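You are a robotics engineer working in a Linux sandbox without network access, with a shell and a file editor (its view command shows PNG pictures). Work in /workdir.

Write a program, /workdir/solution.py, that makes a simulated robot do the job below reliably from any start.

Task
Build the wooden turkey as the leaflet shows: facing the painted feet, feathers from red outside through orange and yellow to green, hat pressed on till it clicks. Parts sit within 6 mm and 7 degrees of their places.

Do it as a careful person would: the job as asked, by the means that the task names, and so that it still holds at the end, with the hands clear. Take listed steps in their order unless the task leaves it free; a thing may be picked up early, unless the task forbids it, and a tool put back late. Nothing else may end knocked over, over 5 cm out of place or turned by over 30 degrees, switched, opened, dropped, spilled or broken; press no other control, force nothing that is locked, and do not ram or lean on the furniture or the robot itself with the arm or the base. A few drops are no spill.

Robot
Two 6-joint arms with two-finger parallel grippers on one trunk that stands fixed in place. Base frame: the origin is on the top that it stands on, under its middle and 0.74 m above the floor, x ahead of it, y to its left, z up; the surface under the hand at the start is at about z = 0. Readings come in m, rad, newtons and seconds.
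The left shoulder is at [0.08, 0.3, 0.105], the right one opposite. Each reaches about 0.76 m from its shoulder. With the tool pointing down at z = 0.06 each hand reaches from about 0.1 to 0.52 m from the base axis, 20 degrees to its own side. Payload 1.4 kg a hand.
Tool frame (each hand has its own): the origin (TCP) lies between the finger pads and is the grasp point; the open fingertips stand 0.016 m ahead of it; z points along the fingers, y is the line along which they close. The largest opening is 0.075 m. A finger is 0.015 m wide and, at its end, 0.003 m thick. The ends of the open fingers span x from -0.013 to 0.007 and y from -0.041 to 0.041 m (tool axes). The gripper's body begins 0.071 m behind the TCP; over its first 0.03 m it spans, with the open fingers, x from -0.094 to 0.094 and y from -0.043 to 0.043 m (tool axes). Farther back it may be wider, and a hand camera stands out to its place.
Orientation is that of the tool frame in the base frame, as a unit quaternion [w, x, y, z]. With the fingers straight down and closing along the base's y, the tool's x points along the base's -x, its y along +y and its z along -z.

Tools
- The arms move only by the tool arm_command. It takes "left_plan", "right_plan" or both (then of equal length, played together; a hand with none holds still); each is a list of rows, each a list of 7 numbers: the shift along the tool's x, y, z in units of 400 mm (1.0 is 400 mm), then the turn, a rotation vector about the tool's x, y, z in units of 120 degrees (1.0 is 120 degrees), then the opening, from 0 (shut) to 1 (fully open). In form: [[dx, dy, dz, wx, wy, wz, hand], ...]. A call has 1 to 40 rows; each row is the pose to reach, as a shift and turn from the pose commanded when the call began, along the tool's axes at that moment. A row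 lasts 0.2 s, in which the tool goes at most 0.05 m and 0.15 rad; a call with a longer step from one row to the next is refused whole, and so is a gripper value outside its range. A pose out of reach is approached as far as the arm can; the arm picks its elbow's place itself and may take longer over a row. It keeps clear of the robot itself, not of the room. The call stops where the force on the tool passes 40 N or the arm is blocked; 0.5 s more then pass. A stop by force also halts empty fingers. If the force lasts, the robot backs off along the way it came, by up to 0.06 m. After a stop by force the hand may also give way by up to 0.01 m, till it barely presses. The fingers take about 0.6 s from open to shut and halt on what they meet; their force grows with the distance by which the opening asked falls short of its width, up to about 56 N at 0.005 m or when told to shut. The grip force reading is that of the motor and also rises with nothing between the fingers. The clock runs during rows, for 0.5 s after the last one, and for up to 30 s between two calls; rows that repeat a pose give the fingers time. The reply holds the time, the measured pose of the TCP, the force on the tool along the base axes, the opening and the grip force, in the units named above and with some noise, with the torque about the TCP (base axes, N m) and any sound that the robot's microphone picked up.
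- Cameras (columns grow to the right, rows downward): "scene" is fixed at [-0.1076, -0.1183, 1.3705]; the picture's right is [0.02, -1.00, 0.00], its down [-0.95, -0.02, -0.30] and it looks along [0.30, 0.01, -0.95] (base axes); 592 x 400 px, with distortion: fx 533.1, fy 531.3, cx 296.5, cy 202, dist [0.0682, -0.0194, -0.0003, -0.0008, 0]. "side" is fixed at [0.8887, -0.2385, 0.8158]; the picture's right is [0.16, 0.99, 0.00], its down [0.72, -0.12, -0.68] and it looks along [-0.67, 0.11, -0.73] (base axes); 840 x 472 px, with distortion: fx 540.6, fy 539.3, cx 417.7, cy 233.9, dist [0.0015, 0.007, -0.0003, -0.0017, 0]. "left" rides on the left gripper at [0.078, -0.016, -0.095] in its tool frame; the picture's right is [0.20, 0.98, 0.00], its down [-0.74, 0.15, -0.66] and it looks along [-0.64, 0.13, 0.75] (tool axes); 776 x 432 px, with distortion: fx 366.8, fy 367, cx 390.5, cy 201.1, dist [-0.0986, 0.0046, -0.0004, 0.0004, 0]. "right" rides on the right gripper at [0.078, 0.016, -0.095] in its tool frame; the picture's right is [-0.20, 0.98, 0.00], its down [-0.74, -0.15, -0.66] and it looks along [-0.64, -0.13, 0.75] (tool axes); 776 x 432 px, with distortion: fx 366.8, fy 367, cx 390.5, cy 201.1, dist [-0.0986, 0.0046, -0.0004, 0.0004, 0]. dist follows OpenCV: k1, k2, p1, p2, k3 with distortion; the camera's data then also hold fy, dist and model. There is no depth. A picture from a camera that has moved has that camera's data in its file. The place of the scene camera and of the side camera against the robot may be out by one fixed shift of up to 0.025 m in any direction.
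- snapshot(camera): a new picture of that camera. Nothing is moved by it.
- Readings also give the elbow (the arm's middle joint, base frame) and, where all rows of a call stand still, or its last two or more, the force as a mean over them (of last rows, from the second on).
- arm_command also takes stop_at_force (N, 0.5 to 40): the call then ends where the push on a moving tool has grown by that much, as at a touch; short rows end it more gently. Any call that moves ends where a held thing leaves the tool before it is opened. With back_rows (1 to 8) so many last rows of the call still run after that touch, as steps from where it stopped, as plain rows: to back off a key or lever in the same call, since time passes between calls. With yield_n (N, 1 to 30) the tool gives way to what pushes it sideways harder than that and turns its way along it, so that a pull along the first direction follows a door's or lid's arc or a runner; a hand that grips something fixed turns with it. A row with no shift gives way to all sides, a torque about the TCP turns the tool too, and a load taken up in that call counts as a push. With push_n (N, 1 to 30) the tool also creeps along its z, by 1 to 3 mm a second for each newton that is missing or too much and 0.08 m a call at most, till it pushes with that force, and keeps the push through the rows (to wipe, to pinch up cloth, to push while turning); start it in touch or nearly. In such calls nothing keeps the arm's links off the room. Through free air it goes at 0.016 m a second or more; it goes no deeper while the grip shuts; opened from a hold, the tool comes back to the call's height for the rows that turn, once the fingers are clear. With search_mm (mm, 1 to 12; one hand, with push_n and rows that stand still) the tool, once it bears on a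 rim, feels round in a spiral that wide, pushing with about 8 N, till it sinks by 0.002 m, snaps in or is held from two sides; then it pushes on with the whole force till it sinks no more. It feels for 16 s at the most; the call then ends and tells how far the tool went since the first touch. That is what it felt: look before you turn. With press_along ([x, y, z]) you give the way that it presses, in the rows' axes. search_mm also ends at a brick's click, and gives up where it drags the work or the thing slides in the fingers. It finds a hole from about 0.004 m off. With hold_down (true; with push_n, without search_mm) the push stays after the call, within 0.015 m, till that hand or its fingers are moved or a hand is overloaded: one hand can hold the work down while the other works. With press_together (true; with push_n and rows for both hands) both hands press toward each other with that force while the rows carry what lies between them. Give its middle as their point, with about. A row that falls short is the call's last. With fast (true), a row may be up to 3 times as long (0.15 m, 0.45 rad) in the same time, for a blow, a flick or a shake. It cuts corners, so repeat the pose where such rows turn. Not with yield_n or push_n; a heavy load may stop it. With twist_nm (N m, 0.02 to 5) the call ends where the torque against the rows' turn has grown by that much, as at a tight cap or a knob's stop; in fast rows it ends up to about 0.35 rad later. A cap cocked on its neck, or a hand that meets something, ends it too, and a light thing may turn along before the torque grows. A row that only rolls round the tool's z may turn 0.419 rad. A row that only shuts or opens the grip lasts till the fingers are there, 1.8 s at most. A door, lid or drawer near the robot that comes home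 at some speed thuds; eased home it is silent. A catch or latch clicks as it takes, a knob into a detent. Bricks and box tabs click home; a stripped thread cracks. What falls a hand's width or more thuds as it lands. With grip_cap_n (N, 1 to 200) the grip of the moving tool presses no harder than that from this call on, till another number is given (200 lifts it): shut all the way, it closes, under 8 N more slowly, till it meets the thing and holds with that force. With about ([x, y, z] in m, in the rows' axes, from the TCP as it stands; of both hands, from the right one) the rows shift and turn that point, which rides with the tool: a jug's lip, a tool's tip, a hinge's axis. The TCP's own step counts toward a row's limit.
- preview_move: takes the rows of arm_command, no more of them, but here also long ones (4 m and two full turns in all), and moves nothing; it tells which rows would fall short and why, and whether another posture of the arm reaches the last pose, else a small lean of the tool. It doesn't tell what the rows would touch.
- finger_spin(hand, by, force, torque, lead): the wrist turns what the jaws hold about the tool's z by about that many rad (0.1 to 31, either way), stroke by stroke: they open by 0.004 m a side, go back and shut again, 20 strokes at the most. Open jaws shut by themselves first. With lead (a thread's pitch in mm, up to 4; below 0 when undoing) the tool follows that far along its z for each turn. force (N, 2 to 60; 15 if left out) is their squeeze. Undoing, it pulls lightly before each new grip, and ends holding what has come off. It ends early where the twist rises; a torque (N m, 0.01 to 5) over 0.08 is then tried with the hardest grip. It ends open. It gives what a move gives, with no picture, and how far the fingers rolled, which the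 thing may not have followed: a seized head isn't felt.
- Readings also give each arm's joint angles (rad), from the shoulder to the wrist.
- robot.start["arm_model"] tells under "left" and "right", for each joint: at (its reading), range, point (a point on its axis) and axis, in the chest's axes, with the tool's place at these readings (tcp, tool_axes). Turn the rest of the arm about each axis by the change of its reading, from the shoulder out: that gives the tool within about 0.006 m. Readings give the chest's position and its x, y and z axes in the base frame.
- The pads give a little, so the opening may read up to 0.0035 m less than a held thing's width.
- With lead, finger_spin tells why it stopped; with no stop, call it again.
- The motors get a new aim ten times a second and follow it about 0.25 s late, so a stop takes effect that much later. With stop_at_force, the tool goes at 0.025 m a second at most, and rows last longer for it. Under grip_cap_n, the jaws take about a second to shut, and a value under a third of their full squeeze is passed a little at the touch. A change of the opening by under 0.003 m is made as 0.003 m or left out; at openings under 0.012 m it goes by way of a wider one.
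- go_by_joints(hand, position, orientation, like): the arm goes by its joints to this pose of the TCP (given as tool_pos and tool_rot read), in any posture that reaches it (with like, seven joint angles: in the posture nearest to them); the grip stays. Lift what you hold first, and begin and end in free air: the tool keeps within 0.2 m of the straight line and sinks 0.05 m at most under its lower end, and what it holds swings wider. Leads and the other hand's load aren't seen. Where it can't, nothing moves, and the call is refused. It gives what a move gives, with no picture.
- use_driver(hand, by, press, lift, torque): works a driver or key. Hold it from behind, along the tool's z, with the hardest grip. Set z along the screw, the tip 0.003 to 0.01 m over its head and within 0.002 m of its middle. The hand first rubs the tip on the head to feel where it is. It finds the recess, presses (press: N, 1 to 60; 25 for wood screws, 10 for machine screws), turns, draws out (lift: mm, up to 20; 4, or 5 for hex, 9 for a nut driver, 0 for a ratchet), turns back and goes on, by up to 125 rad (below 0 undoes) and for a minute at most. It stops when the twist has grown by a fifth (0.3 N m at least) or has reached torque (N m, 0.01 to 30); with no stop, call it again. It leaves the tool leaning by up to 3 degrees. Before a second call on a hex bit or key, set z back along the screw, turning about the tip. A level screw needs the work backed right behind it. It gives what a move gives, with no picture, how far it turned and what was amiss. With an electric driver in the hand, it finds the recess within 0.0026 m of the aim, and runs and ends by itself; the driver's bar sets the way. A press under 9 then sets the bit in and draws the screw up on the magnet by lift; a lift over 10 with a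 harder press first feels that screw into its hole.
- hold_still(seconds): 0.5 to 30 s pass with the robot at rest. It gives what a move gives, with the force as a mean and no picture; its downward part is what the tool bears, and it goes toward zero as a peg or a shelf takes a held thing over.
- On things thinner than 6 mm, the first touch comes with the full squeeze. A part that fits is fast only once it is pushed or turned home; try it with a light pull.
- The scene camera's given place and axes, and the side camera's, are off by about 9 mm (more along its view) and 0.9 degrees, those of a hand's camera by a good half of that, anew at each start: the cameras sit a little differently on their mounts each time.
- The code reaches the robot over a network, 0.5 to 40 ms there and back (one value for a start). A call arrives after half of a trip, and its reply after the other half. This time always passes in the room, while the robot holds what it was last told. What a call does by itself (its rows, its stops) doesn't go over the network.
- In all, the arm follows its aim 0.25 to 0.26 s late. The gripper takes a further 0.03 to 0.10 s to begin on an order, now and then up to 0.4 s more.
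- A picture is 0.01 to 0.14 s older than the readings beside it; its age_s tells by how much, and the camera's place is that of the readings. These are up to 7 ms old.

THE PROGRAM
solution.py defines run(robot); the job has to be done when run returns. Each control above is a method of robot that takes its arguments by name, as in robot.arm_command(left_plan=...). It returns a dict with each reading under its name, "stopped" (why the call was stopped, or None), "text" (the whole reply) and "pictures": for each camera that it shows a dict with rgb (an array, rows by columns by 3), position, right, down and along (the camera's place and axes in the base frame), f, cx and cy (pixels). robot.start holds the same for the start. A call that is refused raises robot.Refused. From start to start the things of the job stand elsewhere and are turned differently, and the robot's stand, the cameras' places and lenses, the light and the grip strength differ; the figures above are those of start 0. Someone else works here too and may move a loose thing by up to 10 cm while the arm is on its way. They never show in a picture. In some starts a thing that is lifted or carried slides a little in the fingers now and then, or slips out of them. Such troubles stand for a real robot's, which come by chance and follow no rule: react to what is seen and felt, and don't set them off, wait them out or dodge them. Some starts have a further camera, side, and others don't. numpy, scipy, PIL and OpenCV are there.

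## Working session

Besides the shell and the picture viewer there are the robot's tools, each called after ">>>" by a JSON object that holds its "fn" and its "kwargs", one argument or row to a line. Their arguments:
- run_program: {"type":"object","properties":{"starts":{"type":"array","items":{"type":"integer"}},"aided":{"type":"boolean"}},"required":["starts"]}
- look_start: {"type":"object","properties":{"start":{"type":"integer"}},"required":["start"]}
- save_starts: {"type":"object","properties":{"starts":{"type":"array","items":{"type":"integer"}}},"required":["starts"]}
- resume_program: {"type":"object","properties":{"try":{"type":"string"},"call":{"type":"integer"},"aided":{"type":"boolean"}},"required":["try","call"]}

Start 0 reads:
t: 0.0
left_tool_pos: [0.3976, 0.294, 0.1262]
left_tool_rot: [-0.002, -0.002, 1.0, -0.005]
left_wrist_force: [-0.6, 0.0, -0.7]
left_torque: [0.02, -0.01, -0.02]
left_gripper_width: 0.0749
left_gripper_force: 0.0
left_joint angles: [0.01, 0.435, 0.0, 1.288, 1.421, 1.56, 0.014]
left_elbow: [0.191, 0.299, 0.3439]
right_tool_pos: [0.3983, -0.2937, 0.1092]
right_tool_rot: [-0.002, 0.002, 1.0, 0.005]
right_wrist_force: [-0.3, -0.4, 0.4]
right_torque: [0.0, 0.01, -0.01]
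right_gripper_width: 0.0749
right_gripper_force: 0.0
right_joint angles: [0.01, 0.433, 0.0, 1.36, 1.351, 1.56, 0.014]
right_elbow: [0.1911, -0.2979, 0.3449]
chest position: [-0.0, -0.0, 0.105]
chest axes: [[1.0, 0.0, 0.0], [0.0, 1.0, 0.0], [0.0, 0.0, 1.0]]
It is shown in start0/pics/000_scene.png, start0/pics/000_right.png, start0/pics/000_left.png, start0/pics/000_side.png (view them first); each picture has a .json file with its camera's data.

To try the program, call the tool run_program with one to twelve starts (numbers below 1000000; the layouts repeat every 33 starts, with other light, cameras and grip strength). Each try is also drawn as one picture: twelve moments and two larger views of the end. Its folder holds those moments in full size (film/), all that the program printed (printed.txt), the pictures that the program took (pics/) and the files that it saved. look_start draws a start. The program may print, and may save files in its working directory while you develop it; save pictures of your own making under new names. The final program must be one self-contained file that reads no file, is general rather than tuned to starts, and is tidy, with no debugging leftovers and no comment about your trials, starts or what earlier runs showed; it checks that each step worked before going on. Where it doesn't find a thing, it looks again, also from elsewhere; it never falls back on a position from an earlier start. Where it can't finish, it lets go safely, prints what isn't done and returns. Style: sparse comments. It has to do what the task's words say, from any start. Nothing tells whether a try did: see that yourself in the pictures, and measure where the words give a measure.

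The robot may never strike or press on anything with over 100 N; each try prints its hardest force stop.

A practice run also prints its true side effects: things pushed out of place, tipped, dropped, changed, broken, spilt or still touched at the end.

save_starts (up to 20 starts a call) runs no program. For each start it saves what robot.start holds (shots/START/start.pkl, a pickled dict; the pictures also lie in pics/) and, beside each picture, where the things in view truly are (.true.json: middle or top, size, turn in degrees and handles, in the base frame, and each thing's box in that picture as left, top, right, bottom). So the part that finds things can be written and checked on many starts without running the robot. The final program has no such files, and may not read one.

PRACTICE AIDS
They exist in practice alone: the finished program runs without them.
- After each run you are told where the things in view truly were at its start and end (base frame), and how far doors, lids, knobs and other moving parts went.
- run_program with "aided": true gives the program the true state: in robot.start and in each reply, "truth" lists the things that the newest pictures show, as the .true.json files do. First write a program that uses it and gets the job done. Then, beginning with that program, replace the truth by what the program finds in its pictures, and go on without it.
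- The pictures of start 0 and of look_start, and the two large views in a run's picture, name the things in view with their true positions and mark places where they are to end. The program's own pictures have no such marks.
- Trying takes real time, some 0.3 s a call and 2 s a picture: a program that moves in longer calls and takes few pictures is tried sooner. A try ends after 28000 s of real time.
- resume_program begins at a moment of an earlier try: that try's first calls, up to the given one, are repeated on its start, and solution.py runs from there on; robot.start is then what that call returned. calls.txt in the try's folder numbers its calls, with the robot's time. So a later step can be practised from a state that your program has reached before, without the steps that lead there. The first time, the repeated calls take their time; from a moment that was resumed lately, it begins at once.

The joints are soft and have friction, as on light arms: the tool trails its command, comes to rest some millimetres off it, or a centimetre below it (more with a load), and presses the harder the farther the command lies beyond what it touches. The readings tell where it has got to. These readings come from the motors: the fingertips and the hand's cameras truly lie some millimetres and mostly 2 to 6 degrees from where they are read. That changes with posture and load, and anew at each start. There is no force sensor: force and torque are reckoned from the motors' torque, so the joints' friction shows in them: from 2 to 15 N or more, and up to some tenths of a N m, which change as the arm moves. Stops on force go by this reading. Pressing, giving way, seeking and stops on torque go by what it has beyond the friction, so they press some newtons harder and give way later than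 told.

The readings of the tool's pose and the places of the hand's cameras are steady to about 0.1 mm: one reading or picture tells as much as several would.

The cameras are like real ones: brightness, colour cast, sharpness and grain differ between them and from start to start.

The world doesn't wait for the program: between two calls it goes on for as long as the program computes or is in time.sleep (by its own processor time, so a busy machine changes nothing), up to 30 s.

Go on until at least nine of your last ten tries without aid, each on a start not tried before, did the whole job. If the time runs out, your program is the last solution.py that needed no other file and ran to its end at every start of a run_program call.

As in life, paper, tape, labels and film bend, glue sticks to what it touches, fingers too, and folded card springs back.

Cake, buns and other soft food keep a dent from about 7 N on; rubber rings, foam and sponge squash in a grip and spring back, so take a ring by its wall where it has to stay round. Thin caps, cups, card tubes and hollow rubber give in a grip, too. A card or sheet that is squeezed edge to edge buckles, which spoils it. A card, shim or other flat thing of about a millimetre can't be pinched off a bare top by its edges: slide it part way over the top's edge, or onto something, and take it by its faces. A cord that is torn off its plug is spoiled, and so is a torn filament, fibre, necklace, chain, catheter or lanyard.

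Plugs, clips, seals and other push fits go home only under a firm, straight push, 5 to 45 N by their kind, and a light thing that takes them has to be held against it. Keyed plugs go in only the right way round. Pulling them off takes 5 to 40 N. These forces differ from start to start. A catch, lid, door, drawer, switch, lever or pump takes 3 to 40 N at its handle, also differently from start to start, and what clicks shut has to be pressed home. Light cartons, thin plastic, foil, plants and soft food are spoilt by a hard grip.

```bash
cd /workdir; ls -laR . | head -50; cat start0/pics/*.json; nproc; python3 -c "import cv2, scipy, numpy; print(cv2.__version__, scipy.__version__, numpy.__version__)"; python3 --version; pip list 2>/dev/null
```

```text
.:
total 16
drwxr-xr-x  4 agent agent 4096 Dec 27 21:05 .
drwxr-xr-x 22 root  root  4096 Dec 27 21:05 ..
drwxr-xr-x  2 agent agent 4096 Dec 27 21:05 pics
drwxr-xr-x  3 agent agent 4096 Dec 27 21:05 start0

./pics:
total 8
drwxr-xr-x 2 agent agent 4096 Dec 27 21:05 .
drwxr-xr-x 4 agent agent 4096 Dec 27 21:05 ..

./start0:
total 12
drwxr-xr-x 3 agent agent 4096 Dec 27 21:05 .
drwxr-xr-x 4 agent agent 4096 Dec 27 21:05 ..
drwxr-xr-x 2 agent agent 4096 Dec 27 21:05 pics

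./start0/pics:
total 1788
drwxr-xr-x 2 agent agent   4096 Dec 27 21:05 .
drwxr-xr-x 3 agent agent   4096 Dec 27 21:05 ..
-rw-r--r-- 1 agent agent    277 Jan  1  1970 000_left.json
-rw-r--r-- 1 agent agent 364075 Jan  1  1970 000_left.png
-rw-r--r-- 1 agent agent    277 Jan  1  1970 000_right.json
-rw-r--r-- 1 agent agent 456005 Jan  1  1970 000_right.png
-rw-r--r-- 1 agent agent    278 Jan  1  1970 000_scene.json
-rw-r--r-- 1 agent agent 383566 Jan  1  1970 000_scene.png
-rw-r--r-- 1 agent agent    272 Jan  1  1970 000_side.json
-rw-r--r-- 1 agent agent 596293 Jan  1  1970 000_side.png
{"position": [0.3198, 0.2778, 0.2228], "right": [-0.2059, 0.9785, -0.0102], "down": [0.7406, 0.1626, 0.652], "along": [0.6396, 0.1267, -0.7582], "f": 366.8, "cx": 390.5, "cy": 201.1, "fy": 367.0, "dist": [-0.0986, 0.0046, -0.0004, 0.0004, 0], "model": "radial", "age_s": 0.029}{"position": [0.3193, -0.2785, 0.204], "right": [0.2064, 0.9784, 0.0087], "down": [0.7399, -0.1619, 0.653], "along": [0.6403, -0.1283, -0.7573], "f": 366.8, "cx": 390.5, "cy": 201.1, "fy": 367.0, "dist": [-0.0986, 0.0046, -0.0004, 0.0004, 0], "model": "radial", "age_s": 0.052}{"position": [-0.1076, -0.1183, 1.3705], "right": [0.0217, -0.9998, 0.0], "down": [-0.9534, -0.0207, -0.301], "along": [0.301, 0.0065, -0.9536], "f": 533.1, "cx": 296.5, "cy": 202.0, "fy": 531.3, "dist": [0.0682, -0.0194, -0.0003, -0.0008, 0], "model": "radial", "age_s": 0.043}{"position": [0.8887, -0.2385, 0.8158], "right": [0.16, 0.9871, 0.0], "down": [0.721, -0.1169, -0.683], "along": [-0.6742, 0.1093, -0.7305], "f": 540.6, "cx": 417.7, "cy": 233.9, "fy": 539.3, "dist": [0.0015, 0.007, -0.0003, -0.0017, 0], "model": "radial", "age_s": 0.015}2
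4.12.0 1.16.1 2.3.5
Python 3.13.15
```

View /workdir/start0/pics/000_scene.png

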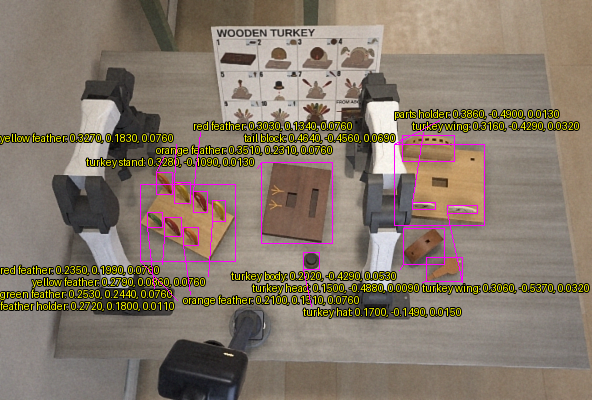

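View /workdir/start0/pics/000_side.png

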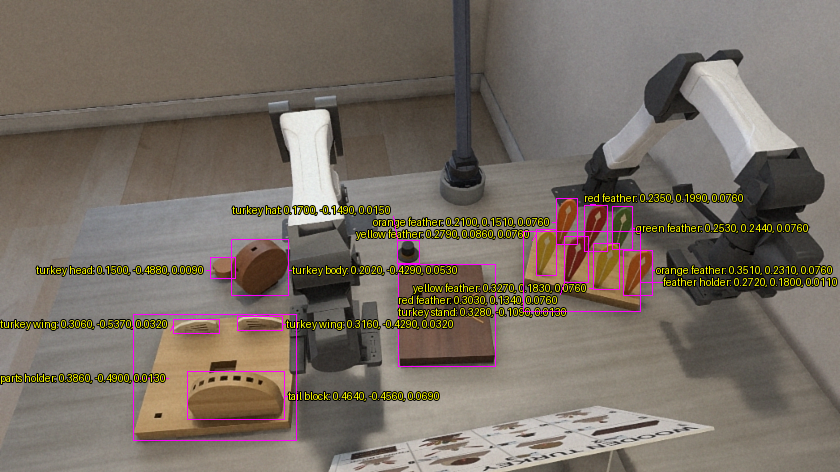

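View /workdir/start0/pics/000_left.png

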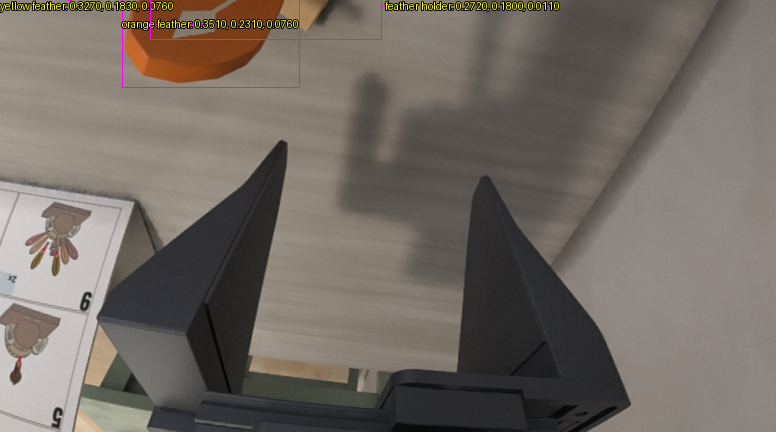

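View /workdir/start0/pics/000_right.png

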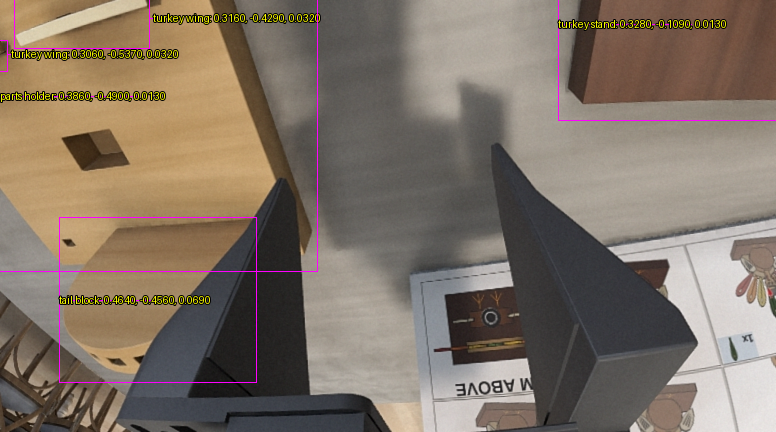

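>>> {"fn": "save_starts", "kwargs": {
  "starts": [0,1,2,3,4,5,6,7,8,9,10,11,12,13,14,15,16,17,18,19]
}}

```text
shots/0: start.pkl, pics/000_scene.true.json, pics/000_right.true.json, pics/000_left.true.json, pics/000_side.true.json
shots/1: start.pkl, pics/000_scene.true.json, pics/000_right.true.json, pics/000_left.true.json, pics/000_side.true.json
shots/2: start.pkl, pics/000_scene.true.json, pics/000_right.true.json, pics/000_left.true.json, pics/000_side.true.json
shots/3: start.pkl, pics/000_scene.true.json, pics/000_right.true.json, pics/000_left.true.json, pics/000_side.true.json
shots/4: start.pkl, pics/000_scene.true.json, pics/000_right.true.json, pics/000_left.true.json, pics/000_side.true.json
shots/5: start.pkl, pics/000_scene.true.json, pics/000_right.true.json, pics/000_left.true.json, pics/000_side.true.json
shots/6: start.pkl, pics/000_scene.true.json, pics/000_right.true.json, pics/000_left.true.json, pics/000_side.true.json
start 7: the simulator could not run this start; take another
shots/8: start.pkl, pics/000_scene.true.json, pics/000_right.true.json, pics/000_left.true.json, pics/000_side.true.json
shots/9: start.pkl, pics/000_scene.true.json, pics/000_right.true.json, pics/000_left.true.json, pics/000_side.true.json
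shots/10: start.pkl, pics/000_scene.true.json, pics/000_right.true.json, pics/000_left.true.json, pics/000_side.true.json
shots/11: start.pkl, pics/000_scene.true.json, pics/000_right.true.json, pics/000_left.true.json, pics/000_side.true.json
shots/12: start.pkl, pics/000_scene.true.json, pics/000_right.true.json, pics/000_left.true.json, pics/000_side.true.json
shots/13: start.pkl, pics/000_scene.true.json, pics/000_right.true.json, pics/000_left.true.json, pics/000_side.true.json
shots/14: start.pkl, pics/000_scene.true.json, pics/000_right.true.json, pics/000_left.true.json, pics/000_side.true.json
shots/15: start.pkl, pics/000_scene.true.json, pics/000_right.true.json, pics/000_left.true.json, pics/000_side.true.json
shots/16: start.pkl, pics/000_scene.true.json, pics/000_right.true.json, pics/000_left.true.json, pics/000_side.true.json
shots/17: start.pkl, pics/000_scene.true.json, pics/000_right.true.json, pics/000_left.true.json, pics/000_side.true.json
shots/18: start.pkl, pics/000_scene.true.json, pics/000_right.true.json, pics/000_left.true.json, pics/000_side.true.json
start 19: the simulator could not run this start; take another
```

>>> {"fn": "save_starts", "kwargs": {
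  "starts": [20,21,22,23,24,25,26,27,28,29,30,31,32,40,52]
}}

```text
shots/20: start.pkl, pics/000_scene.true.json, pics/000_right.true.json, pics/000_left.true.json, pics/000_side.true.json
shots/21: start.pkl, pics/000_scene.true.json, pics/000_right.true.json, pics/000_left.true.json, pics/000_side.true.json
shots/22: start.pkl, pics/000_scene.true.json, pics/000_right.true.json, pics/000_left.true.json, pics/000_side.true.json
shots/23: start.pkl, pics/000_scene.true.json, pics/000_right.true.json, pics/000_left.true.json, pics/000_side.true.json
shots/24: start.pkl, pics/000_scene.true.json, pics/000_right.true.json, pics/000_left.true.json, pics/000_side.true.json
shots/25: start.pkl, pics/000_scene.true.json, pics/000_right.true.json, pics/000_left.true.json, pics/000_side.true.json
start 26: the simulator could not run this start; take another
shots/27: start.pkl, pics/000_scene.true.json, pics/000_right.true.json, pics/000_left.true.json, pics/000_side.true.json
shots/28: start.pkl, pics/000_scene.true.json, pics/000_right.true.json, pics/000_left.true.json, pics/000_side.true.json
shots/29: start.pkl, pics/000_scene.true.json, pics/000_right.true.json, pics/000_left.true.json, pics/000_side.true.json
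shots/30: start.pkl, pics/000_scene.true.json, pics/000_right.true.json, pics/000_left.true.json, pics/000_side.true.json
start 31: the simulator could not run this start; take another
start 32: the simulator could not run this start; take another
shots/40: start.pkl, pics/000_scene.true.json, pics/000_right.true.json, pics/000_left.true.json, pics/000_side.true.json
shots/52: start.pkl, pics/000_scene.true.json, pics/000_right.true.json, pics/000_left.true.json, pics/000_side.true.json
```

```bash
cd /workdir; ls -R shots/0; cat shots/0/pics/000_scene.true.json; echo; python3 -c "
import pickle
s=pickle.load(open('shots/0/start.pkl','rb'))
for k,v in s.items():
    if k=='pictures':
        for c,p in v.items(): print(c,{a:(b.shape if a=='rgb' else b) for a,b in p.items()})
    else: print(k,':',v)
"
```

```text
shots/0:
pics
start.pkl

shots/0/pics:
000_left.json
000_left.png
000_left.true.json
000_right.json
000_right.png
000_right.true.json
000_scene.json
000_scene.png
000_scene.true.json
000_side.json
000_side.png
000_side.true.json
{"time_s": 0.0, "things": [{"name": "turkey stand", "centre": [0.328, -0.109, 0.013], "size": [0.2, 0.16, 0.026], "yaw": 173.0, "tilt": 0, "foot_top_z": [0.0, 0.026], "box": [261, 162, 332, 243]}, {"name": "tail block", "centre": [0.464, -0.456, 0.069], "size": [0.13, 0.024, 0.114], "yaw": -95.0, "tilt": 0, "foot_top_z": [0.012, 0.126], "box": [402, 135, 454, 161]}, {"name": "turkey body", "centre": [0.202, -0.429, 0.053], "size": [0.1, 0.036, 0.106], "yaw": 127.0, "tilt": 0, "foot_top_z": [0.0, 0.106], "box": [403, 228, 444, 264]}, {"name": "turkey wing", "centre": [0.316, -0.429, 0.032], "size": [0.075, 0.006, 0.054], "yaw": 85.0, "tilt": 0, "foot_top_z": [0.005, 0.059], "box": [412, 202, 435, 209]}, {"name": "turkey wing", "centre":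 [0.306, -0.537, 0.032], "size": [0.075, 0.006, 0.054], "yaw": -95.0, "tilt": 0, "foot_top_z": [0.005, 0.059], "box": [447, 205, 477, 213]}, {"name": "turkey head", "centre": [0.15, -0.488, 0.009], "size": [0.042, 0.026, 0.1], "yaw": 29.0, "tilt": 78, "foot_top_z": [-0.014, 0.033], "box": [426, 257, 462, 281]}, {"name": "red feather", "centre": [0.235, 0.199, 0.076], "size": [0.033, 0.006, 0.142], "yaw": -117.0, "tilt": 2, "foot_top_z": [0.005, 0.147], "box": [164, 217, 181, 236]}, {"name": "orange feather", "centre": [0.351, 0.231, 0.076], "size": [0.033, 0.006, 0.142], "yaw": -117.0, "tilt": 2, "foot_top_z": [0.005, 0.147], "box": [156, 172, 172, 194]}, {"name": "yellow feather", "centre": [0.279, 0.086, 0.076], "size": [0.033, 0.006, 0.142], "yaw": -117.0, "tilt": 2, "foot_top_z": [0.005, 0.147], "box": [212, 200, 225, 221]}, {"name": "green feather", "centre": [0.253, 0.244, 0.076], "size": [0.033, 0.006, 0.142], "yaw": -117.0, "tilt": 5, "foot_top_z": [0.004, 0.148], "box": [147, 212, 162, 227]}, {"name": "yellow feather", "centre": [0.327, 0.183, 0.076], "size": [0.033, 0.006, 0.142], "yaw": -117.0, "tilt": 2, "foot_top_z": [0.005, 0.147], "box": [174, 182, 190, 203]}, {"name": "orange feather", "centre": [0.21, 0.151, 0.076], "size": [0.033, 0.006, 0.142], "yaw": -117.0, "tilt": 2, "foot_top_z": [0.005, 0.147], "box": [183, 227, 198, 245]}, {"name": "red feather", "centre": [0.303, 0.134, 0.076], "size": [0.033, 0.006, 0.142], "yaw": -117.0, "tilt": 2, "foot_top_z": [0.005, 0.147], "box": [193, 191, 207, 212]}, {"name": "turkey hat", "centre": [0.17, -0.149, 0.015], "size": [0.044, 0.044, 0.03], "yaw": 123.0, "tilt": 0, "foot_top_z": [0.0, 0.03], "box": [303, 252, 319, 269]}, {"name": "feather holder", "centre": [0.272, 0.18, 0.011], "size": [0.21, 0.13, 0.022], "yaw":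 -117.0, "tilt": 0, "foot_top_z": [0.0, 0.022], "box": [140, 184, 235, 261]}, {"name": "parts holder", "centre": [0.386, -0.49, 0.013], "size": [0.23, 0.2, 0.026], "yaw": -95.0, "tilt": 0, "foot_top_z": [0.0, 0.026], "box": [394, 144, 484, 225]}]}
stopped : None
text : t: 0.0
left_tool_pos: [0.3976, 0.294, 0.1262]
left_tool_rot: [-0.002, -0.002, 1.0, -0.005]
left_wrist_force: [-0.6, 0.0, -0.7]
left_torque: [0.02, -0.01, -0.02]
left_gripper_width: 0.0749
left_gripper_force: 0.0
left_joint angles: [0.01, 0.435, 0.0, 1.288, 1.421, 1.56, 0.014]
left_elbow: [0.191, 0.299, 0.3439]
right_tool_pos: [0.3983, -0.2937, 0.1092]
right_tool_rot: [-0.002, 0.002, 1.0, 0.005]
right_wrist_force: [-0.3, -0.4, 0.4]
right_torque: [0.0, 0.01, -0.01]
right_gripper_width: 0.0749
right_gripper_force: 0.0
right_joint angles: [0.01, 0.433, 0.0, 1.36, 1.351, 1.56, 0.014]
right_elbow: [0.1911, -0.2979, 0.3449]
chest position: [-0.0, -0.0, 0.105]
chest axes: [[1.0, 0.0, 0.0], [0.0, 1.0, 0.0], [0.0, 0.0, 1.0]]
t : 0.0
left_tool_pos : [0.3976, 0.294, 0.1262]
left_tool_rot : [-0.002, -0.002, 1.0, -0.005]
left_wrist_force : [-0.6, 0.0, -0.7]
left_torque : [0.02, -0.01, -0.02]
left_gripper_width : 0.0749
left_gripper_force : 0.0
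left_joint angles : [0.01, 0.435, 0.0, 1.288, 1.421, 1.56, 0.014]
left_elbow : [0.191, 0.299, 0.3439]
right_tool_pos : [0.3983, -0.2937, 0.1092]
right_tool_rot : [-0.002, 0.002, 1.0, 0.005]
right_wrist_force : [-0.3, -0.4, 0.4]
right_torque : [0.0, 0.01, -0.01]
right_gripper_width : 0.0749
right_gripper_force : 0.0
right_joint angles : [0.01, 0.433, 0.0, 1.36, 1.351, 1.56, 0.014]
right_elbow : [0.1911, -0.2979, 0.3449]
chest position : [-0.0, -0.0, 0.105]
chest axes : [[1.0, 0.0, 0.0], [0.0, 1.0, 0.0], [0.0, 0.0, 1.0]]
scene {'position': array([-0.1076, -0.1183,  1.3705]), 'right': array([ 0.0217, -0.9998,  0.    ]), 'down': array([-0.9534, -0.0207, -0.301 ]), 'along': array([ 0.301 ,  0.0065, -0.9536]), 'f': 533.1, 'cx': 296.5, 'cy': 202.0, 'fy': 531.3, 'dist': array([ 0.0682, -0.0194, -0.0003, -0.0008,  0.    ]), 'model': 'radial', 'age_s': 0.043, 'rgb': (400, 592, 3)}
right {'position': array([ 0.3193, -0.2785,  0.204 ]), 'right': array([0.2064, 0.9784, 0.0087]), 'down': array([ 0.7399, -0.1619,  0.653 ]), 'along': array([ 0.6403, -0.1283, -0.7573]), 'f': 366.8, 'cx': 390.5, 'cy': 201.1, 'fy': 367.0, 'dist': array([-0.0986,  0.0046, -0.0004,  0.0004,  0.    ]), 'model': 'radial', 'age_s': 0.052, 'rgb': (432, 776, 3)}
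left {'position': array([0.3198, 0.2778, 0.2228]), 'right': array([-0.2059,  0.9785, -0.0102]), 'down': array([0.7406, 0.1626, 0.652 ]), 'along': array([ 0.6396,  0.1267, -0.7582]), 'f': 366.8, 'cx': 390.5, 'cy': 201.1, 'fy': 367.0, 'dist': array([-0.0986,  0.0046, -0.0004,  0.0004,  0.    ]), 'model': 'radial', 'age_s': 0.029, 'rgb': (432, 776, 3)}
side {'position': array([ 0.8887, -0.2385,  0.8158]), 'right': array([0.16  , 0.9871, 0.    ]), 'down': array([ 0.721 , -0.1169, -0.683 ]), 'along': array([-0.6742,  0.1093, -0.7305]), 'f': 540.6, 'cx': 417.7, 'cy': 233.9, 'fy': 539.3, 'dist': array([ 0.0015,  0.007 , -0.0003, -0.0017,  0.    ]), 'model': 'radial', 'age_s': 0.015, 'rgb': (472, 840, 3)}
arm_model : {'left': {'at': [0.01065, 0.43529, 0.0, 1.28875, 1.42122, 1.56015, 0.01414], 'range': [[-2.58309, 3.01942], [-1.53589, 2.05949], [0.0, 0.0], [0.03491, 3.05433], [-1.53589, 1.53589], [0.03491, 3.10669], [-2.05949, 2.05949]], 'point': [[0.06, 0.3, -0.0409], [0.08, 0.2998, 0.0], [0.08, 0.2998, 0.0], [0.1913, 0.2986, 0.2394], [0.4426, 0.2959, 0.2613], [0.4818, 0.2955, 0.1872], [0.4422, 0.2956, 0.152]], 'axis': [[0.0, 0.0, -1.0], [0.0106, 0.9999, 0.0], [0.0, 0.0, 0.0], [0.0106, 0.9999, 0.0], [0.0106, 0.9999, 0.0], [0.9999, -0.0106, -0.0036], [0.0037, 0.0106, 0.9999]], 'slides': [False, False, False, False, False, False, False], 'tcp': [0.3977, 0.294, 0.0212], 'tool_axes': [[-1.0, -0.0034, 0.0038], [-0.0035, 0.9999, -0.0105], [-0.0037, -0.0106, -0.9999]]}, 'right': {'at': [0.01134, 0.43284, 0.0, 1.35961, 1.35158, 1.56067, 0.01449], 'range': [[-2.58309, 3.01942], [-1.53589, 2.05949], [0.0, 0.0], [0.03491, 3.05433], [-1.53589, 1.53589], [0.03491, 3.10669], [-2.05949, 2.05949]], 'point': [[0.06, -0.3, -0.0409], [0.08, -0.2997, 0.0], [0.08, -0.2997, 0.0], [0.1907, -0.2985, 0.2397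], [0.4429, -0.2956, 0.2443], [0.4822, -0.2952, 0.1702], [0.4426, -0.2953, 0.135]], 'axis': [[0.0, 0.0, 1.0], [-0.0113, 0.9999, 0.0], [0.0, 0.0, 0.0], [-0.0113, 0.9999, 0.0], [-0.0113, 0.9999, 0.0], [-0.9999, -0.0113, 0.0025], [-0.0026, 0.01, -0.9999]], 'slides': [False, False, False, False, False, False, False], 'tcp': [0.3983, -0.2939, 0.0042], 'tool_axes': [[-1.0, 0.0032, 0.0027], [0.0032, 0.9999, 0.01], [-0.0026, 0.01, -0.9999]]}}
```

```bash
cd /workdir; mkdir -p dev; cat > dev/mont.py <<'E'
import cv2, numpy as np, sys, glob
def mont(files, cols, scale=1.0, labels=None):
    ims=[cv2.imread(f) if isinstance(f,str) else f for f in files]
    ims=[cv2.resize(i,None,fx=scale,fy=scale,interpolation=cv2.INTER_CUBIC if scale>1 else cv2.INTER_AREA) for i in ims]
    h=max(i.shape[0] for i in ims); w=max(i.shape[1] for i in ims)
    rows=(len(ims)+cols-1)//cols
    out=np.zeros((rows*h,cols*w,3),np.uint8)
    for k,i in enumerate(ims):
        r,c=divmod(k,cols); out[r*h:r*h+i.shape[0],c*w:c*w+i.shape[1]]=i
        if labels: cv2.putText(out,str(labels[k]),(c*w+4,r*h+18),0,0.6,(0,255,255),2)
    return out
E
python3 -c "
import sys; sys.path.insert(0,'dev')
from mont import *
import os
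ss=sorted(int(s) for s in os.listdir('shots'))
print(ss)
for j in range(0,len(ss),12):
    cv2.imwrite(f'dev/m{j//12}.png',mont([f'shots/{s}/pics/000_scene.png' for s in ss[j:j+12]],3,1,ss[j:j+12]))
"
```

```text
[0, 1, 2, 3, 4, 5, 6, 8, 9, 10, 11, 12, 13, 14, 15, 16, 17, 18, 20, 21, 22, 23, 24, 25, 27, 28, 29, 30, 40, 52]
```

View /workdir/dev/m0.png

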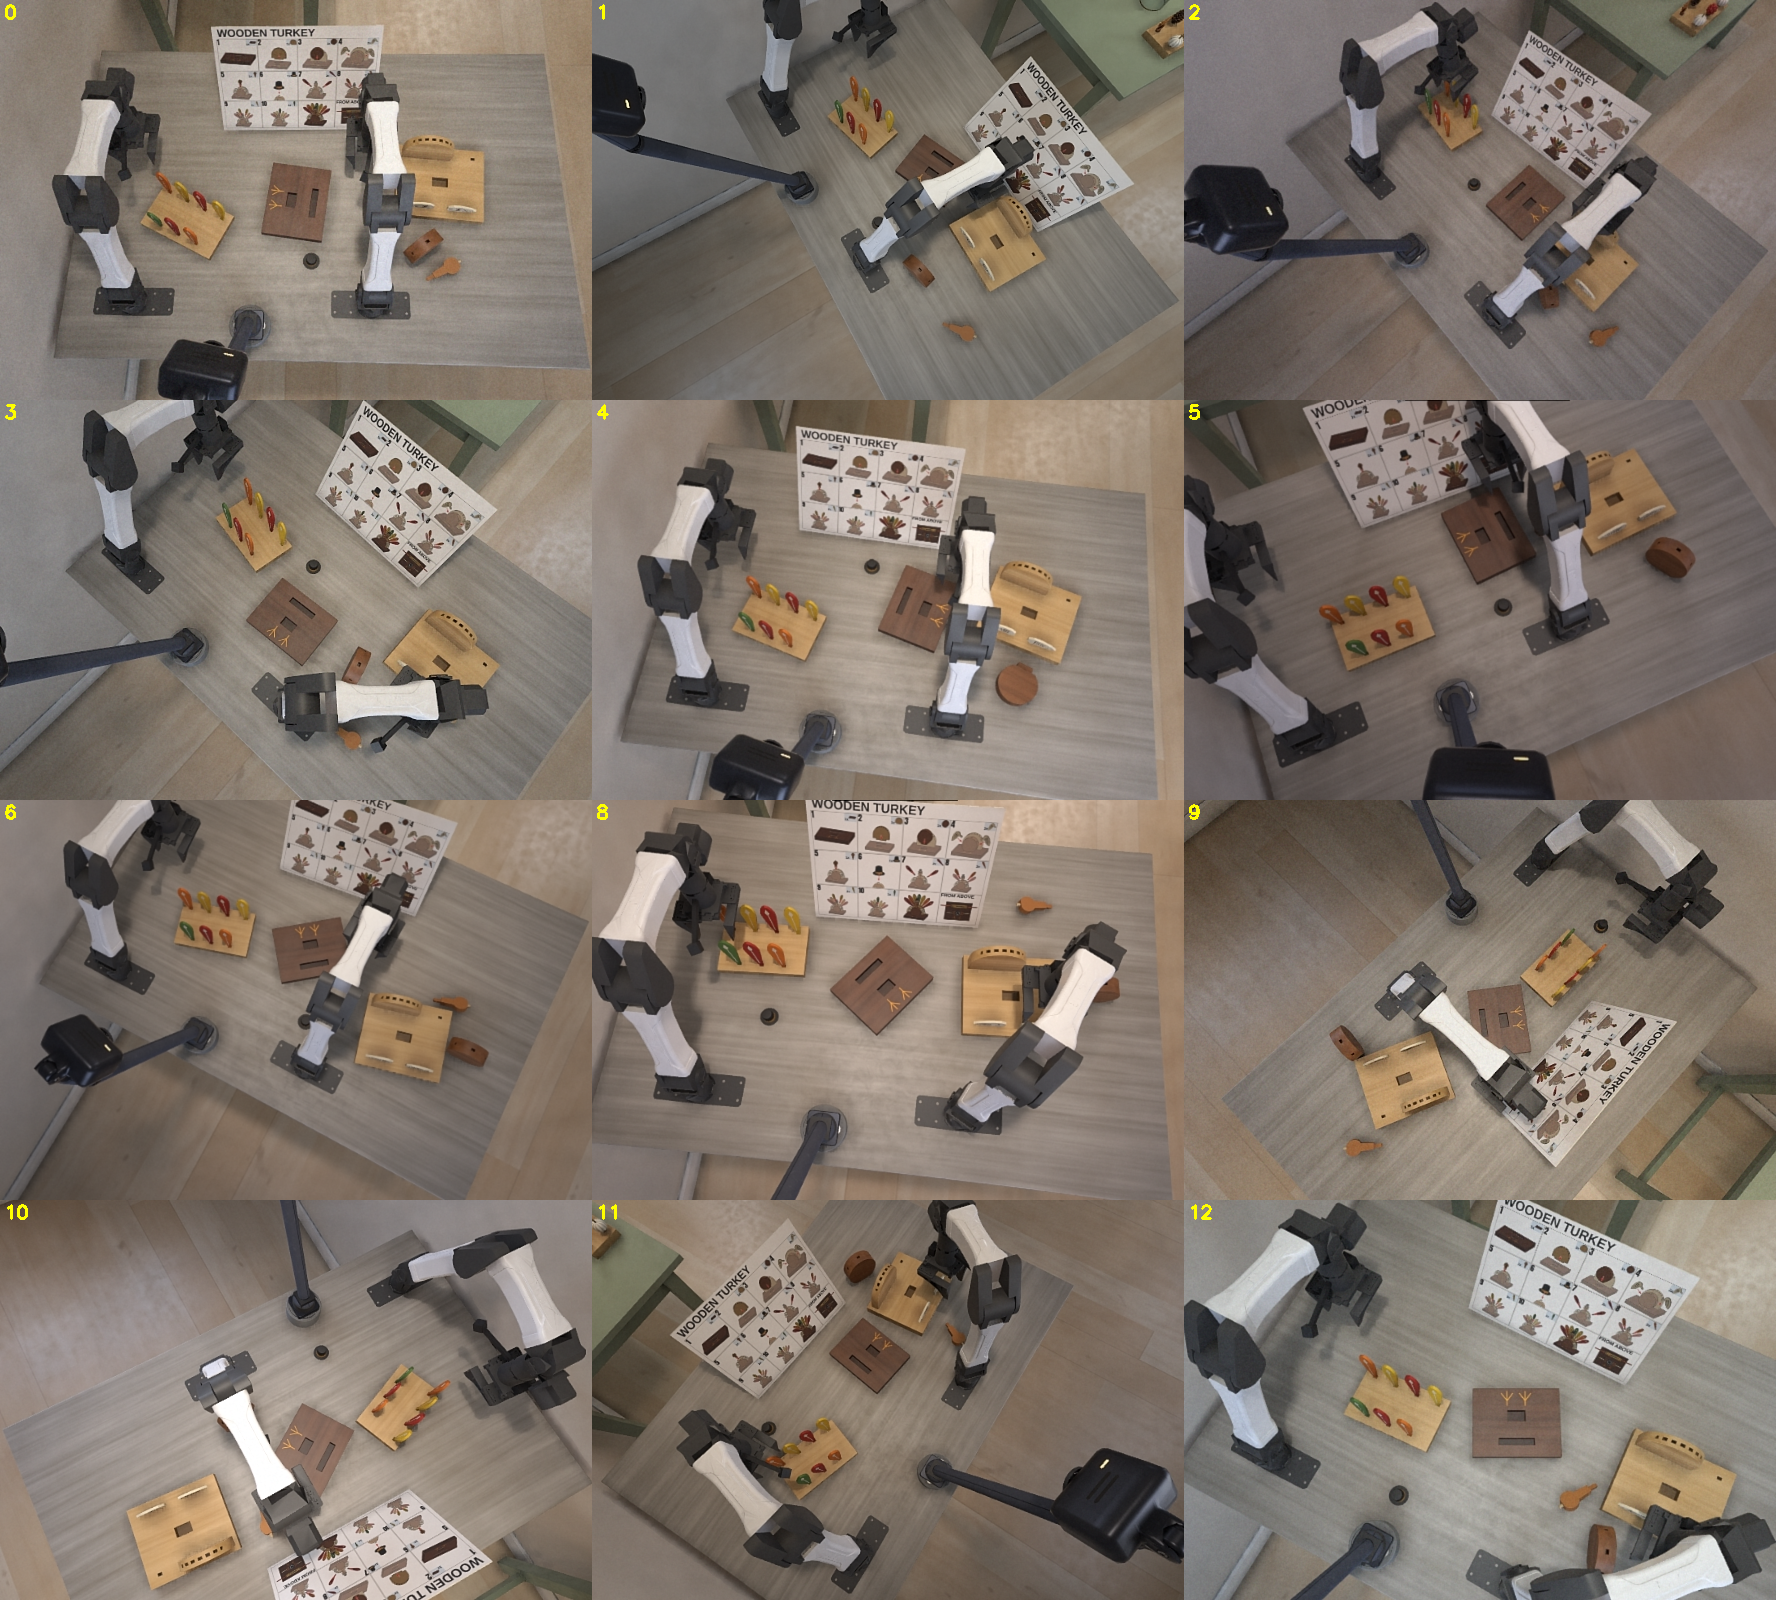

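View /workdir/dev/m1.png

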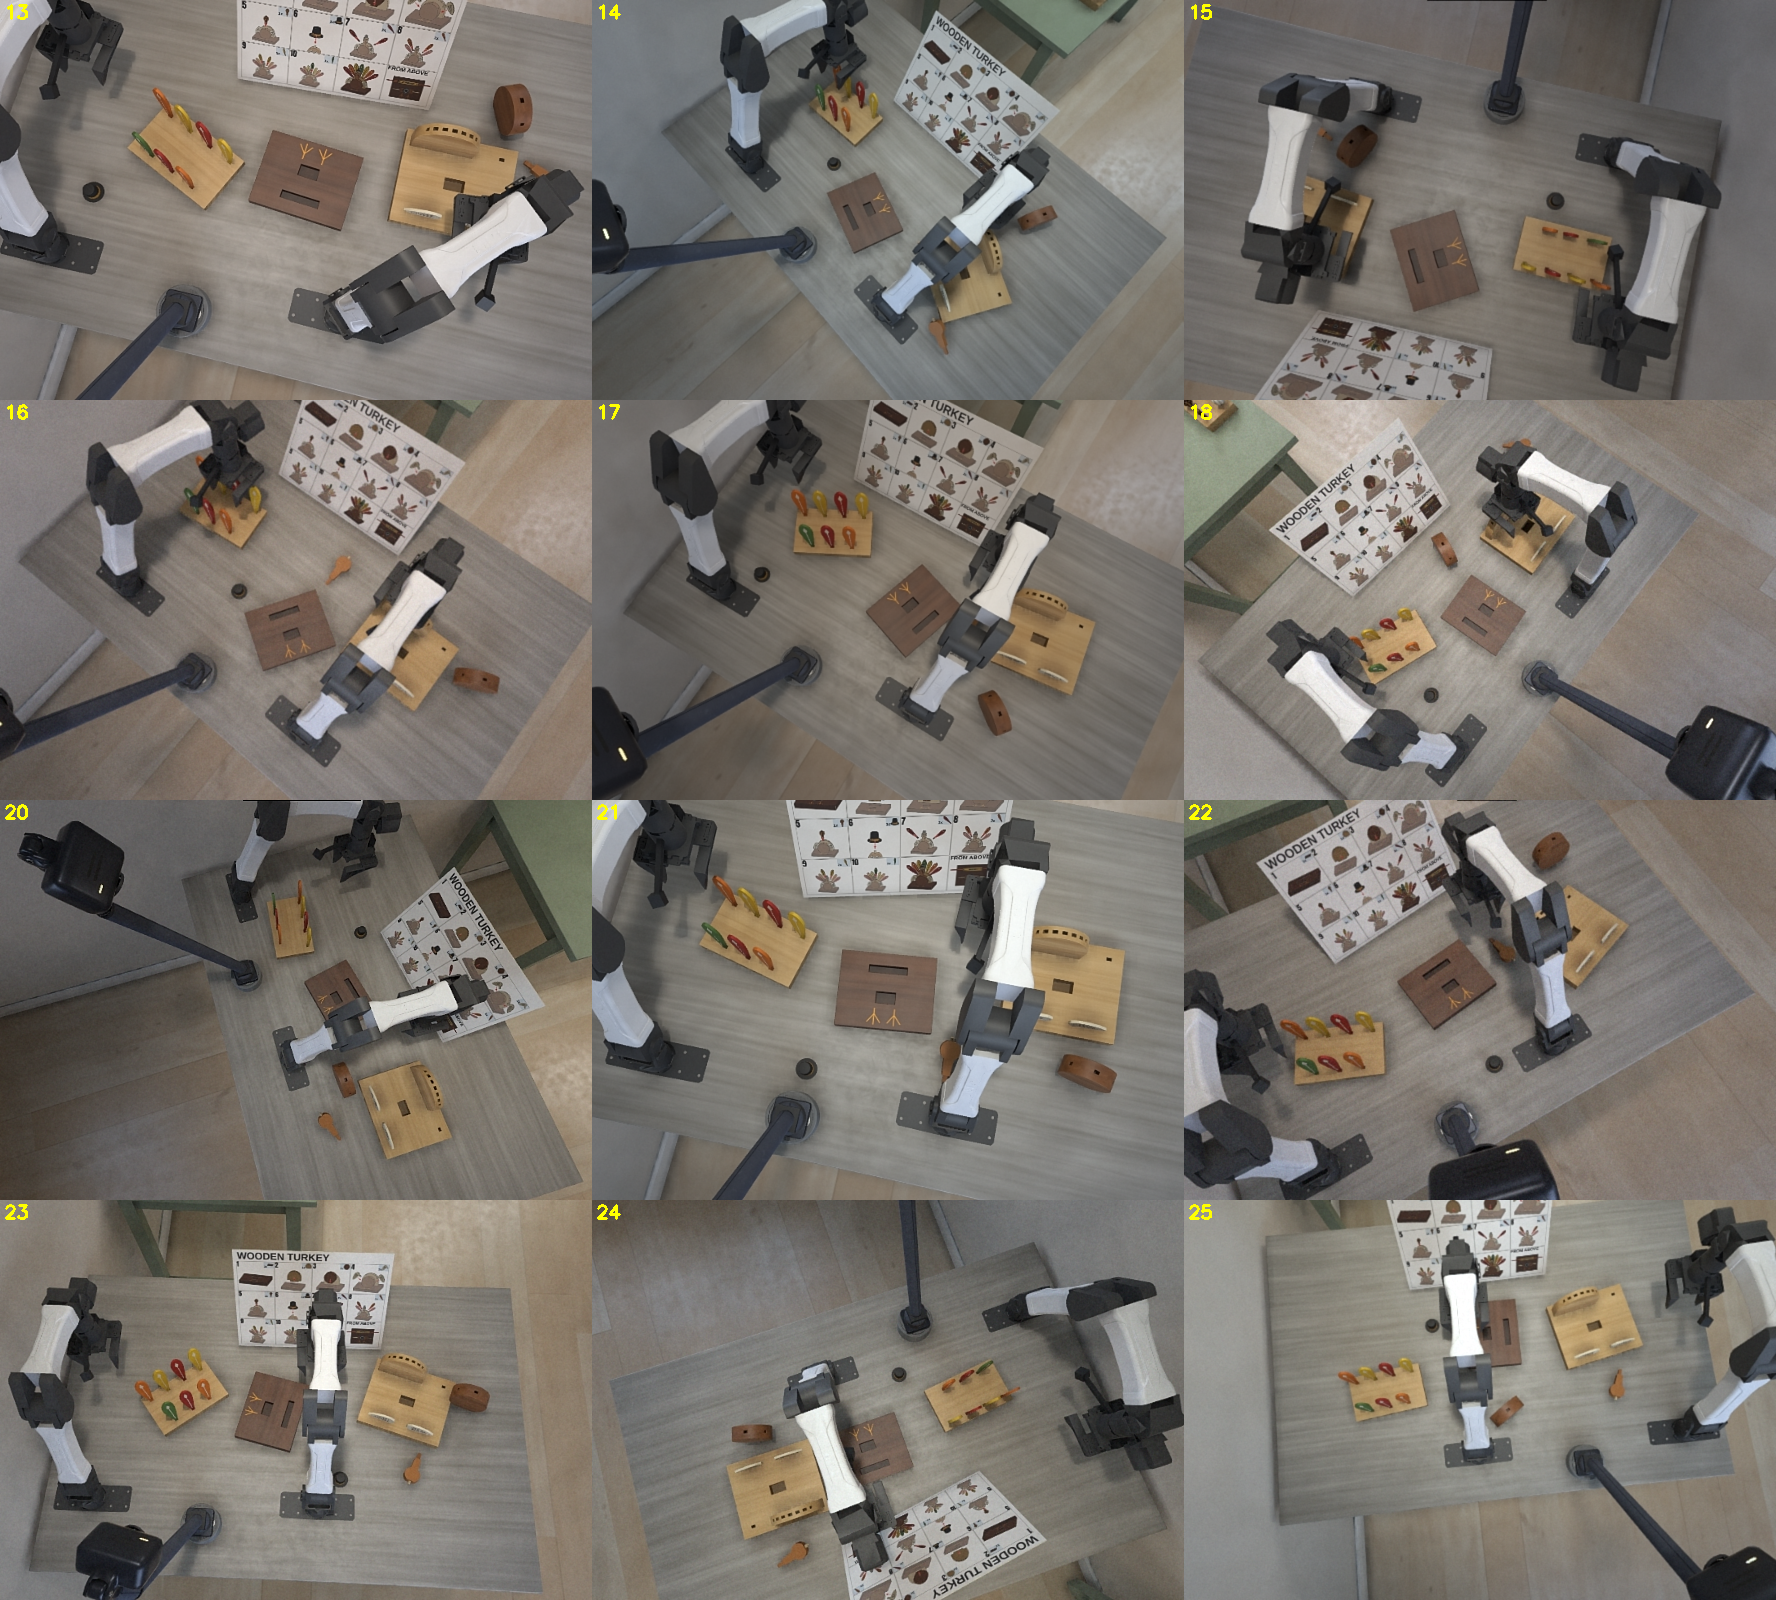

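```bash
cd /workdir; cat > dev/tr.py <<'E'
import json,os,pickle,numpy as np
ss=sorted(int(s) for s in os.listdir('shots'))
def things(s):
    best=[]
    for c in ['scene','side','left','right']:
        f=f'shots/{s}/pics/000_{c}.true.json'
        if not os.path.exists(f): continue
        for t in json.load(open(f))['things']:
            if not any(b['name']==t['name'] and b['centre']==t['centre'] for b in best): best.append(t)
    return best
if __name__=='__main__':
  for n in ['turkey stand','turkey body','turkey head','turkey hat','parts holder','feather holder']:
    print(n)
    print(' | '.join(f"{s}:{t['centre'][0]:.2f},{t['centre'][1]:.2f},{t['centre'][2]:.3f} y{t['yaw']:.0f} t{t['tilt']}" for s in ss for t in things(s) if t['name']==n))
  print(set((t['name'],tuple(t['size'])) for s in ss for t in things(s)))
E
python3 dev/tr.py
```

```text
turkey stand
0:0.33,-0.11,0.013 y173 t0 | 1:0.40,-0.16,0.013 y-68 t0 | 2:0.37,-0.12,0.013 y2 t0 | 3:0.24,-0.16,0.013 y-87 t0 | 4:0.35,-0.21,0.013 y-15 t0 | 5:0.34,-0.22,0.013 y-177 t0 | 6:0.36,-0.16,0.013 y128 t0 | 8:0.35,-0.09,0.013 y-38 t0 | 9:0.33,-0.17,0.013 y142 t0 | 10:0.37,-0.18,0.013 y-57 t0 | 11:0.36,-0.20,0.013 y-8 t0 | 12:0.38,-0.15,0.013 y118 t0 | 13:0.31,-0.17,0.013 y85 t0 | 14:0.21,-0.06,0.013 y71 t0 | 15:0.41,-0.08,0.013 y-150 t0 | 16:0.24,-0.11,0.013 y-32 t0 | 17:0.28,-0.17,0.013 y162 t0 | 18:0.24,-0.04,0.013 y4 t0 | 20:0.27,-0.16,0.013 y-79 t0 | 21:0.29,-0.13,0.013 y-83 t0 | 22:0.32,-0.14,0.013 y-81 t0 | 23:0.32,-0.17,0.013 y166 t0 | 24:0.31,-0.24,0.013 y-90 t0 | 25:0.41,0.22,0.013 y179 t0 | 27:0.33,-0.22,0.013 y170 t0 | 28:0.33,-0.18,0.013 y-178 t0 | 29:0.32,0.27,0.013 y88 t0 | 30:0.23,0.04,0.013 y22 t0 | 40:0.18,-0.00,0.013 y116 t0 | 52:0.18,0.02,0.013 y112 t0
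turkey body
0:0.20,-0.43,0.053 y127 t0 | 1:0.18,-0.41,0.053 y-77 t0 | 2:0.21,-0.35,0.053 y57 t0 | 3:0.26,-0.37,0.053 y13 t0 | 4:0.18,-0.47,0.018 y-111 t90 | 5:0.10,-0.57,0.053 y29 t0 | 6:0.29,-0.66,0.053 y91 t0 | 8:0.38,-0.59,0.053 y-87 t0 | 9:0.07,-0.52,0.053 y-7 t0 | 10:0.19,-0.31,0.053 y-73 t0 | 11:0.54,-0.43,0.053 y-114 t0 | 12:0.21,-0.42,0.053 y18 t0 | 13:0.54,-0.55,0.053 y22 t0 | 14:0.54,-0.42,0.053 y-24 t0 | 15:0.19,-0.31,0.053 y156 t0 | 16:0.42,-0.55,0.053 y-67 t0 | 17:0.15,-0.46,0.053 y-128 t0 | 18:0.45,-0.12,0.053 y159 t0 | 20:0.19,-0.41,0.053 y-88 t0 | 21:0.20,-0.54,0.053 y77 t0 | 22:0.52,-0.57,0.053 y-90 t0 | 23:0.36,-0.71,0.054 y71 t4 | 24:0.16,-0.52,0.053 y75 t0 | 25:0.17,0.21,0.053 y124 t0 | 27:0.51,-0.59,0.053 y6 t0 | 28:0.17,-0.48,0.053 y-47 t0 | 29:0.34,-0.19,0.053 y-66 t0 | 30:0.17,-0.22,0.053 y-136 t0 | 40:0.19,-0.18,0.053 y-176 t0 | 52:0.50,-0.06,0.053 y19 t0
turkey head
0:0.15,-0.49,0.009 y29 t78 | 1:0.20,-0.62,0.009 y40 t78 | 2:0.25,-0.55,0.009 y-109 t78 | 3:0.11,-0.46,0.009 y7 t78 | 4:0.36,-0.33,0.013 y38 t90 | 5:0.28,-0.37,0.009 y124 t78 | 6:0.40,-0.58,0.010 y12 t83 | 8:0.61,-0.46,0.009 y-171 t78 | 9:0.30,-0.68,0.009 y-43 t78 | 10:0.46,-0.37,0.009 y82 t78 | 11:0.16,-0.41,0.009 y-119 t78 | 12:0.29,-0.34,0.010 y-120 t83 | 13:0.43,-0.65,0.009 y-32 t78 | 14:0.12,-0.45,0.012 y149 t80 | 15:0.16,-0.44,0.009 y-23 t78 | 16:0.45,-0.11,0.009 y88 t78 | 17:0.35,-0.32,0.009 y92 t78 | 18:0.51,-0.55,0.009 y-61 t78 | 20:0.11,-0.53,0.009 y-159 t78 | 21:0.17,-0.28,0.009 y91 t78 | 22:0.34,-0.32,0.009 y-79 t78 | 23:0.17,-0.56,0.009 y-113 t78 | 24:0.49,-0.52,0.009 y-164 t78 | 25:0.21,-0.13,0.009 y-112 t78 | 27:0.06,-0.61,0.009 y-159 t78 | 28:0.20,-0.63,0.009 y-94 t78 | 29:0.02,0.13,0.009 y12 t78 | 30:0.56,-0.33,0.009 y-155 t78 | 40:0.47,-0.01,0.009 y-142 t78 | 52:0.62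,-0.24,0.009 y31 t78
turkey hat
0:0.17,-0.15,0.015 y123 t0 | 1:0.15,-0.22,0.015 y-73 t0 | 2:0.29,0.04,0.015 y-156 t0 | 3:0.41,-0.10,0.015 y-127 t0 | 4:0.46,-0.06,0.015 y-97 t0 | 5:0.16,-0.18,0.015 y-105 t0 | 6:0.17,-0.24,0.015 y124 t0 | 8:0.24,0.17,0.015 y-83 t0 | 9:0.34,0.26,0.015 y43 t0 | 10:0.14,-0.02,0.015 y0 t0 | 11:0.49,0.16,0.015 y25 t0 | 12:0.11,0.01,0.015 y72 t0 | 13:0.19,0.26,0.015 y-86 t0 | 14:0.24,0.13,0.015 y-22 t0 | 15:0.21,0.18,0.015 y104 t0 | 16:0.23,0.06,0.015 y-68 t0 | 17:0.15,0.23,0.015 y-13 t0 | 18:0.21,0.23,0.015 y-164 t0 | 20:0.42,0.04,0.015 y101 t0 | 21:0.10,0.00,0.015 y127 t0 | 22:0.08,-0.15,0.015 y118 t0 | 23:0.13,-0.36,0.015 y98 t0 | 24:0.12,-0.09,0.015 y48 t0 | 25:0.46,0.40,0.015 y5 t0 | 27:0.17,-0.28,0.015 y-51 t0 | 28:0.48,0.10,0.015 y80 t0 | 29:0.42,0.59,0.015 y-34 t0 | 30:0.21,0.33,0.015 y-177 t0 | 40:0.19,0.35,0.015 y-57 t0 | 52:0.33,0.52,0.015 y97 t0
parts holder
0:0.39,-0.49,0.013 y-95 t0 | 1:0.44,-0.46,0.013 y-92 t0 | 2:0.37,-0.37,0.013 y-90 t0 | 3:0.42,-0.54,0.013 y-91 t0 | 4:0.38,-0.49,0.013 y-106 t0 | 6:0.25,-0.50,0.013 y-76 t0 | 8:0.35,-0.40,0.013 y-87 t0 | 11:0.36,-0.46,0.013 y-85 t0 | 12:0.39,-0.51,0.013 y-89 t0 | 13:0.37,-0.47,0.013 y-90 t0 | 14:0.29,-0.38,0.013 y-118 t0 | 15:0.39,-0.38,0.013 y-96 t0 | 16:0.37,-0.37,0.013 y-90 t0 | 17:0.38,-0.48,0.013 y-82 t0 | 18:0.31,-0.34,0.013 y-88 t0 | 21:0.37,-0.48,0.013 y-89 t0 | 22:0.28,-0.50,0.013 y-69 t0 | 24:0.32,-0.50,0.013 y-91 t0 | 25:0.40,-0.09,0.013 y-79 t0 | 27:0.35,-0.47,0.013 y-82 t0 | 29:0.32,-0.02,0.013 y-90 t0 | 30:0.27,-0.31,0.013 y-122 t0 | 40:0.39,-0.28,0.013 y-96 t0 | 52:0.37,-0.27,0.013 y-90 t0
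feather holder
0:0.27,0.18,0.011 y-117 t0 | 1:0.28,0.10,0.011 y-76 t0 | 2:0.39,0.28,0.011 y-97 t0 | 3:0.37,0.10,0.011 y-102 t0 | 4:0.26,0.15,0.011 y-106 t0 | 5:0.23,0.09,0.011 y-91 t0 | 6:0.29,0.11,0.011 y-74 t0 | 8:0.41,0.21,0.011 y-87 t0 | 9:0.34,0.07,0.011 y-91 t0 | 10:0.38,0.09,0.011 y-68 t0 | 11:0.31,0.15,0.011 y-109 t0 | 12:0.28,0.11,0.011 y-87 t0 | 13:0.31,0.09,0.011 y-115 t0 | 14:0.39,0.23,0.011 y-86 t0 | 15:0.33,0.22,0.011 y-91 t0 | 16:0.38,0.25,0.011 y-83 t0 | 17:0.35,0.13,0.011 y-61 t0 | 18:0.38,0.19,0.011 y-109 t0 | 20:0.19,0.13,0.011 y-97 t0 | 21:0.34,0.16,0.011 y-104 t0 | 22:0.29,0.17,0.011 y-112 t0 | 23:0.35,0.09,0.011 y-52 t0 | 27:0.28,0.09,0.011 y-55 t0 | 28:0.29,0.14,0.011 y-94 t0 | 30:0.41,0.29,0.011 y-94 t0 | 40:0.39,0.36,0.011 y-82 t0 | 52:0.39,0.30,0.011 y-64 t0
{('feather holder', (0.21, 0.13, 0.022)), ('parts holder', (0.23, 0.2, 0.026)), ('yellow feather', (0.033, 0.006, 0.142)), ('turkey hat', (0.044, 0.044, 0.03)), ('turkey wing', (0.075, 0.006, 0.054)), ('turkey stand', (0.2, 0.16, 0.026)), ('tail block', (0.13, 0.024, 0.114)), ('green feather', (0.033, 0.006, 0.142)), ('orange feather', (0.033, 0.006, 0.142)), ('turkey leaflet', (0.42, 0.193, 0.265)), ('red feather', (0.033, 0.006, 0.142)), ('turkey head', (0.042, 0.026, 0.1)), ('turkey body', (0.1, 0.036, 0.106))}
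```

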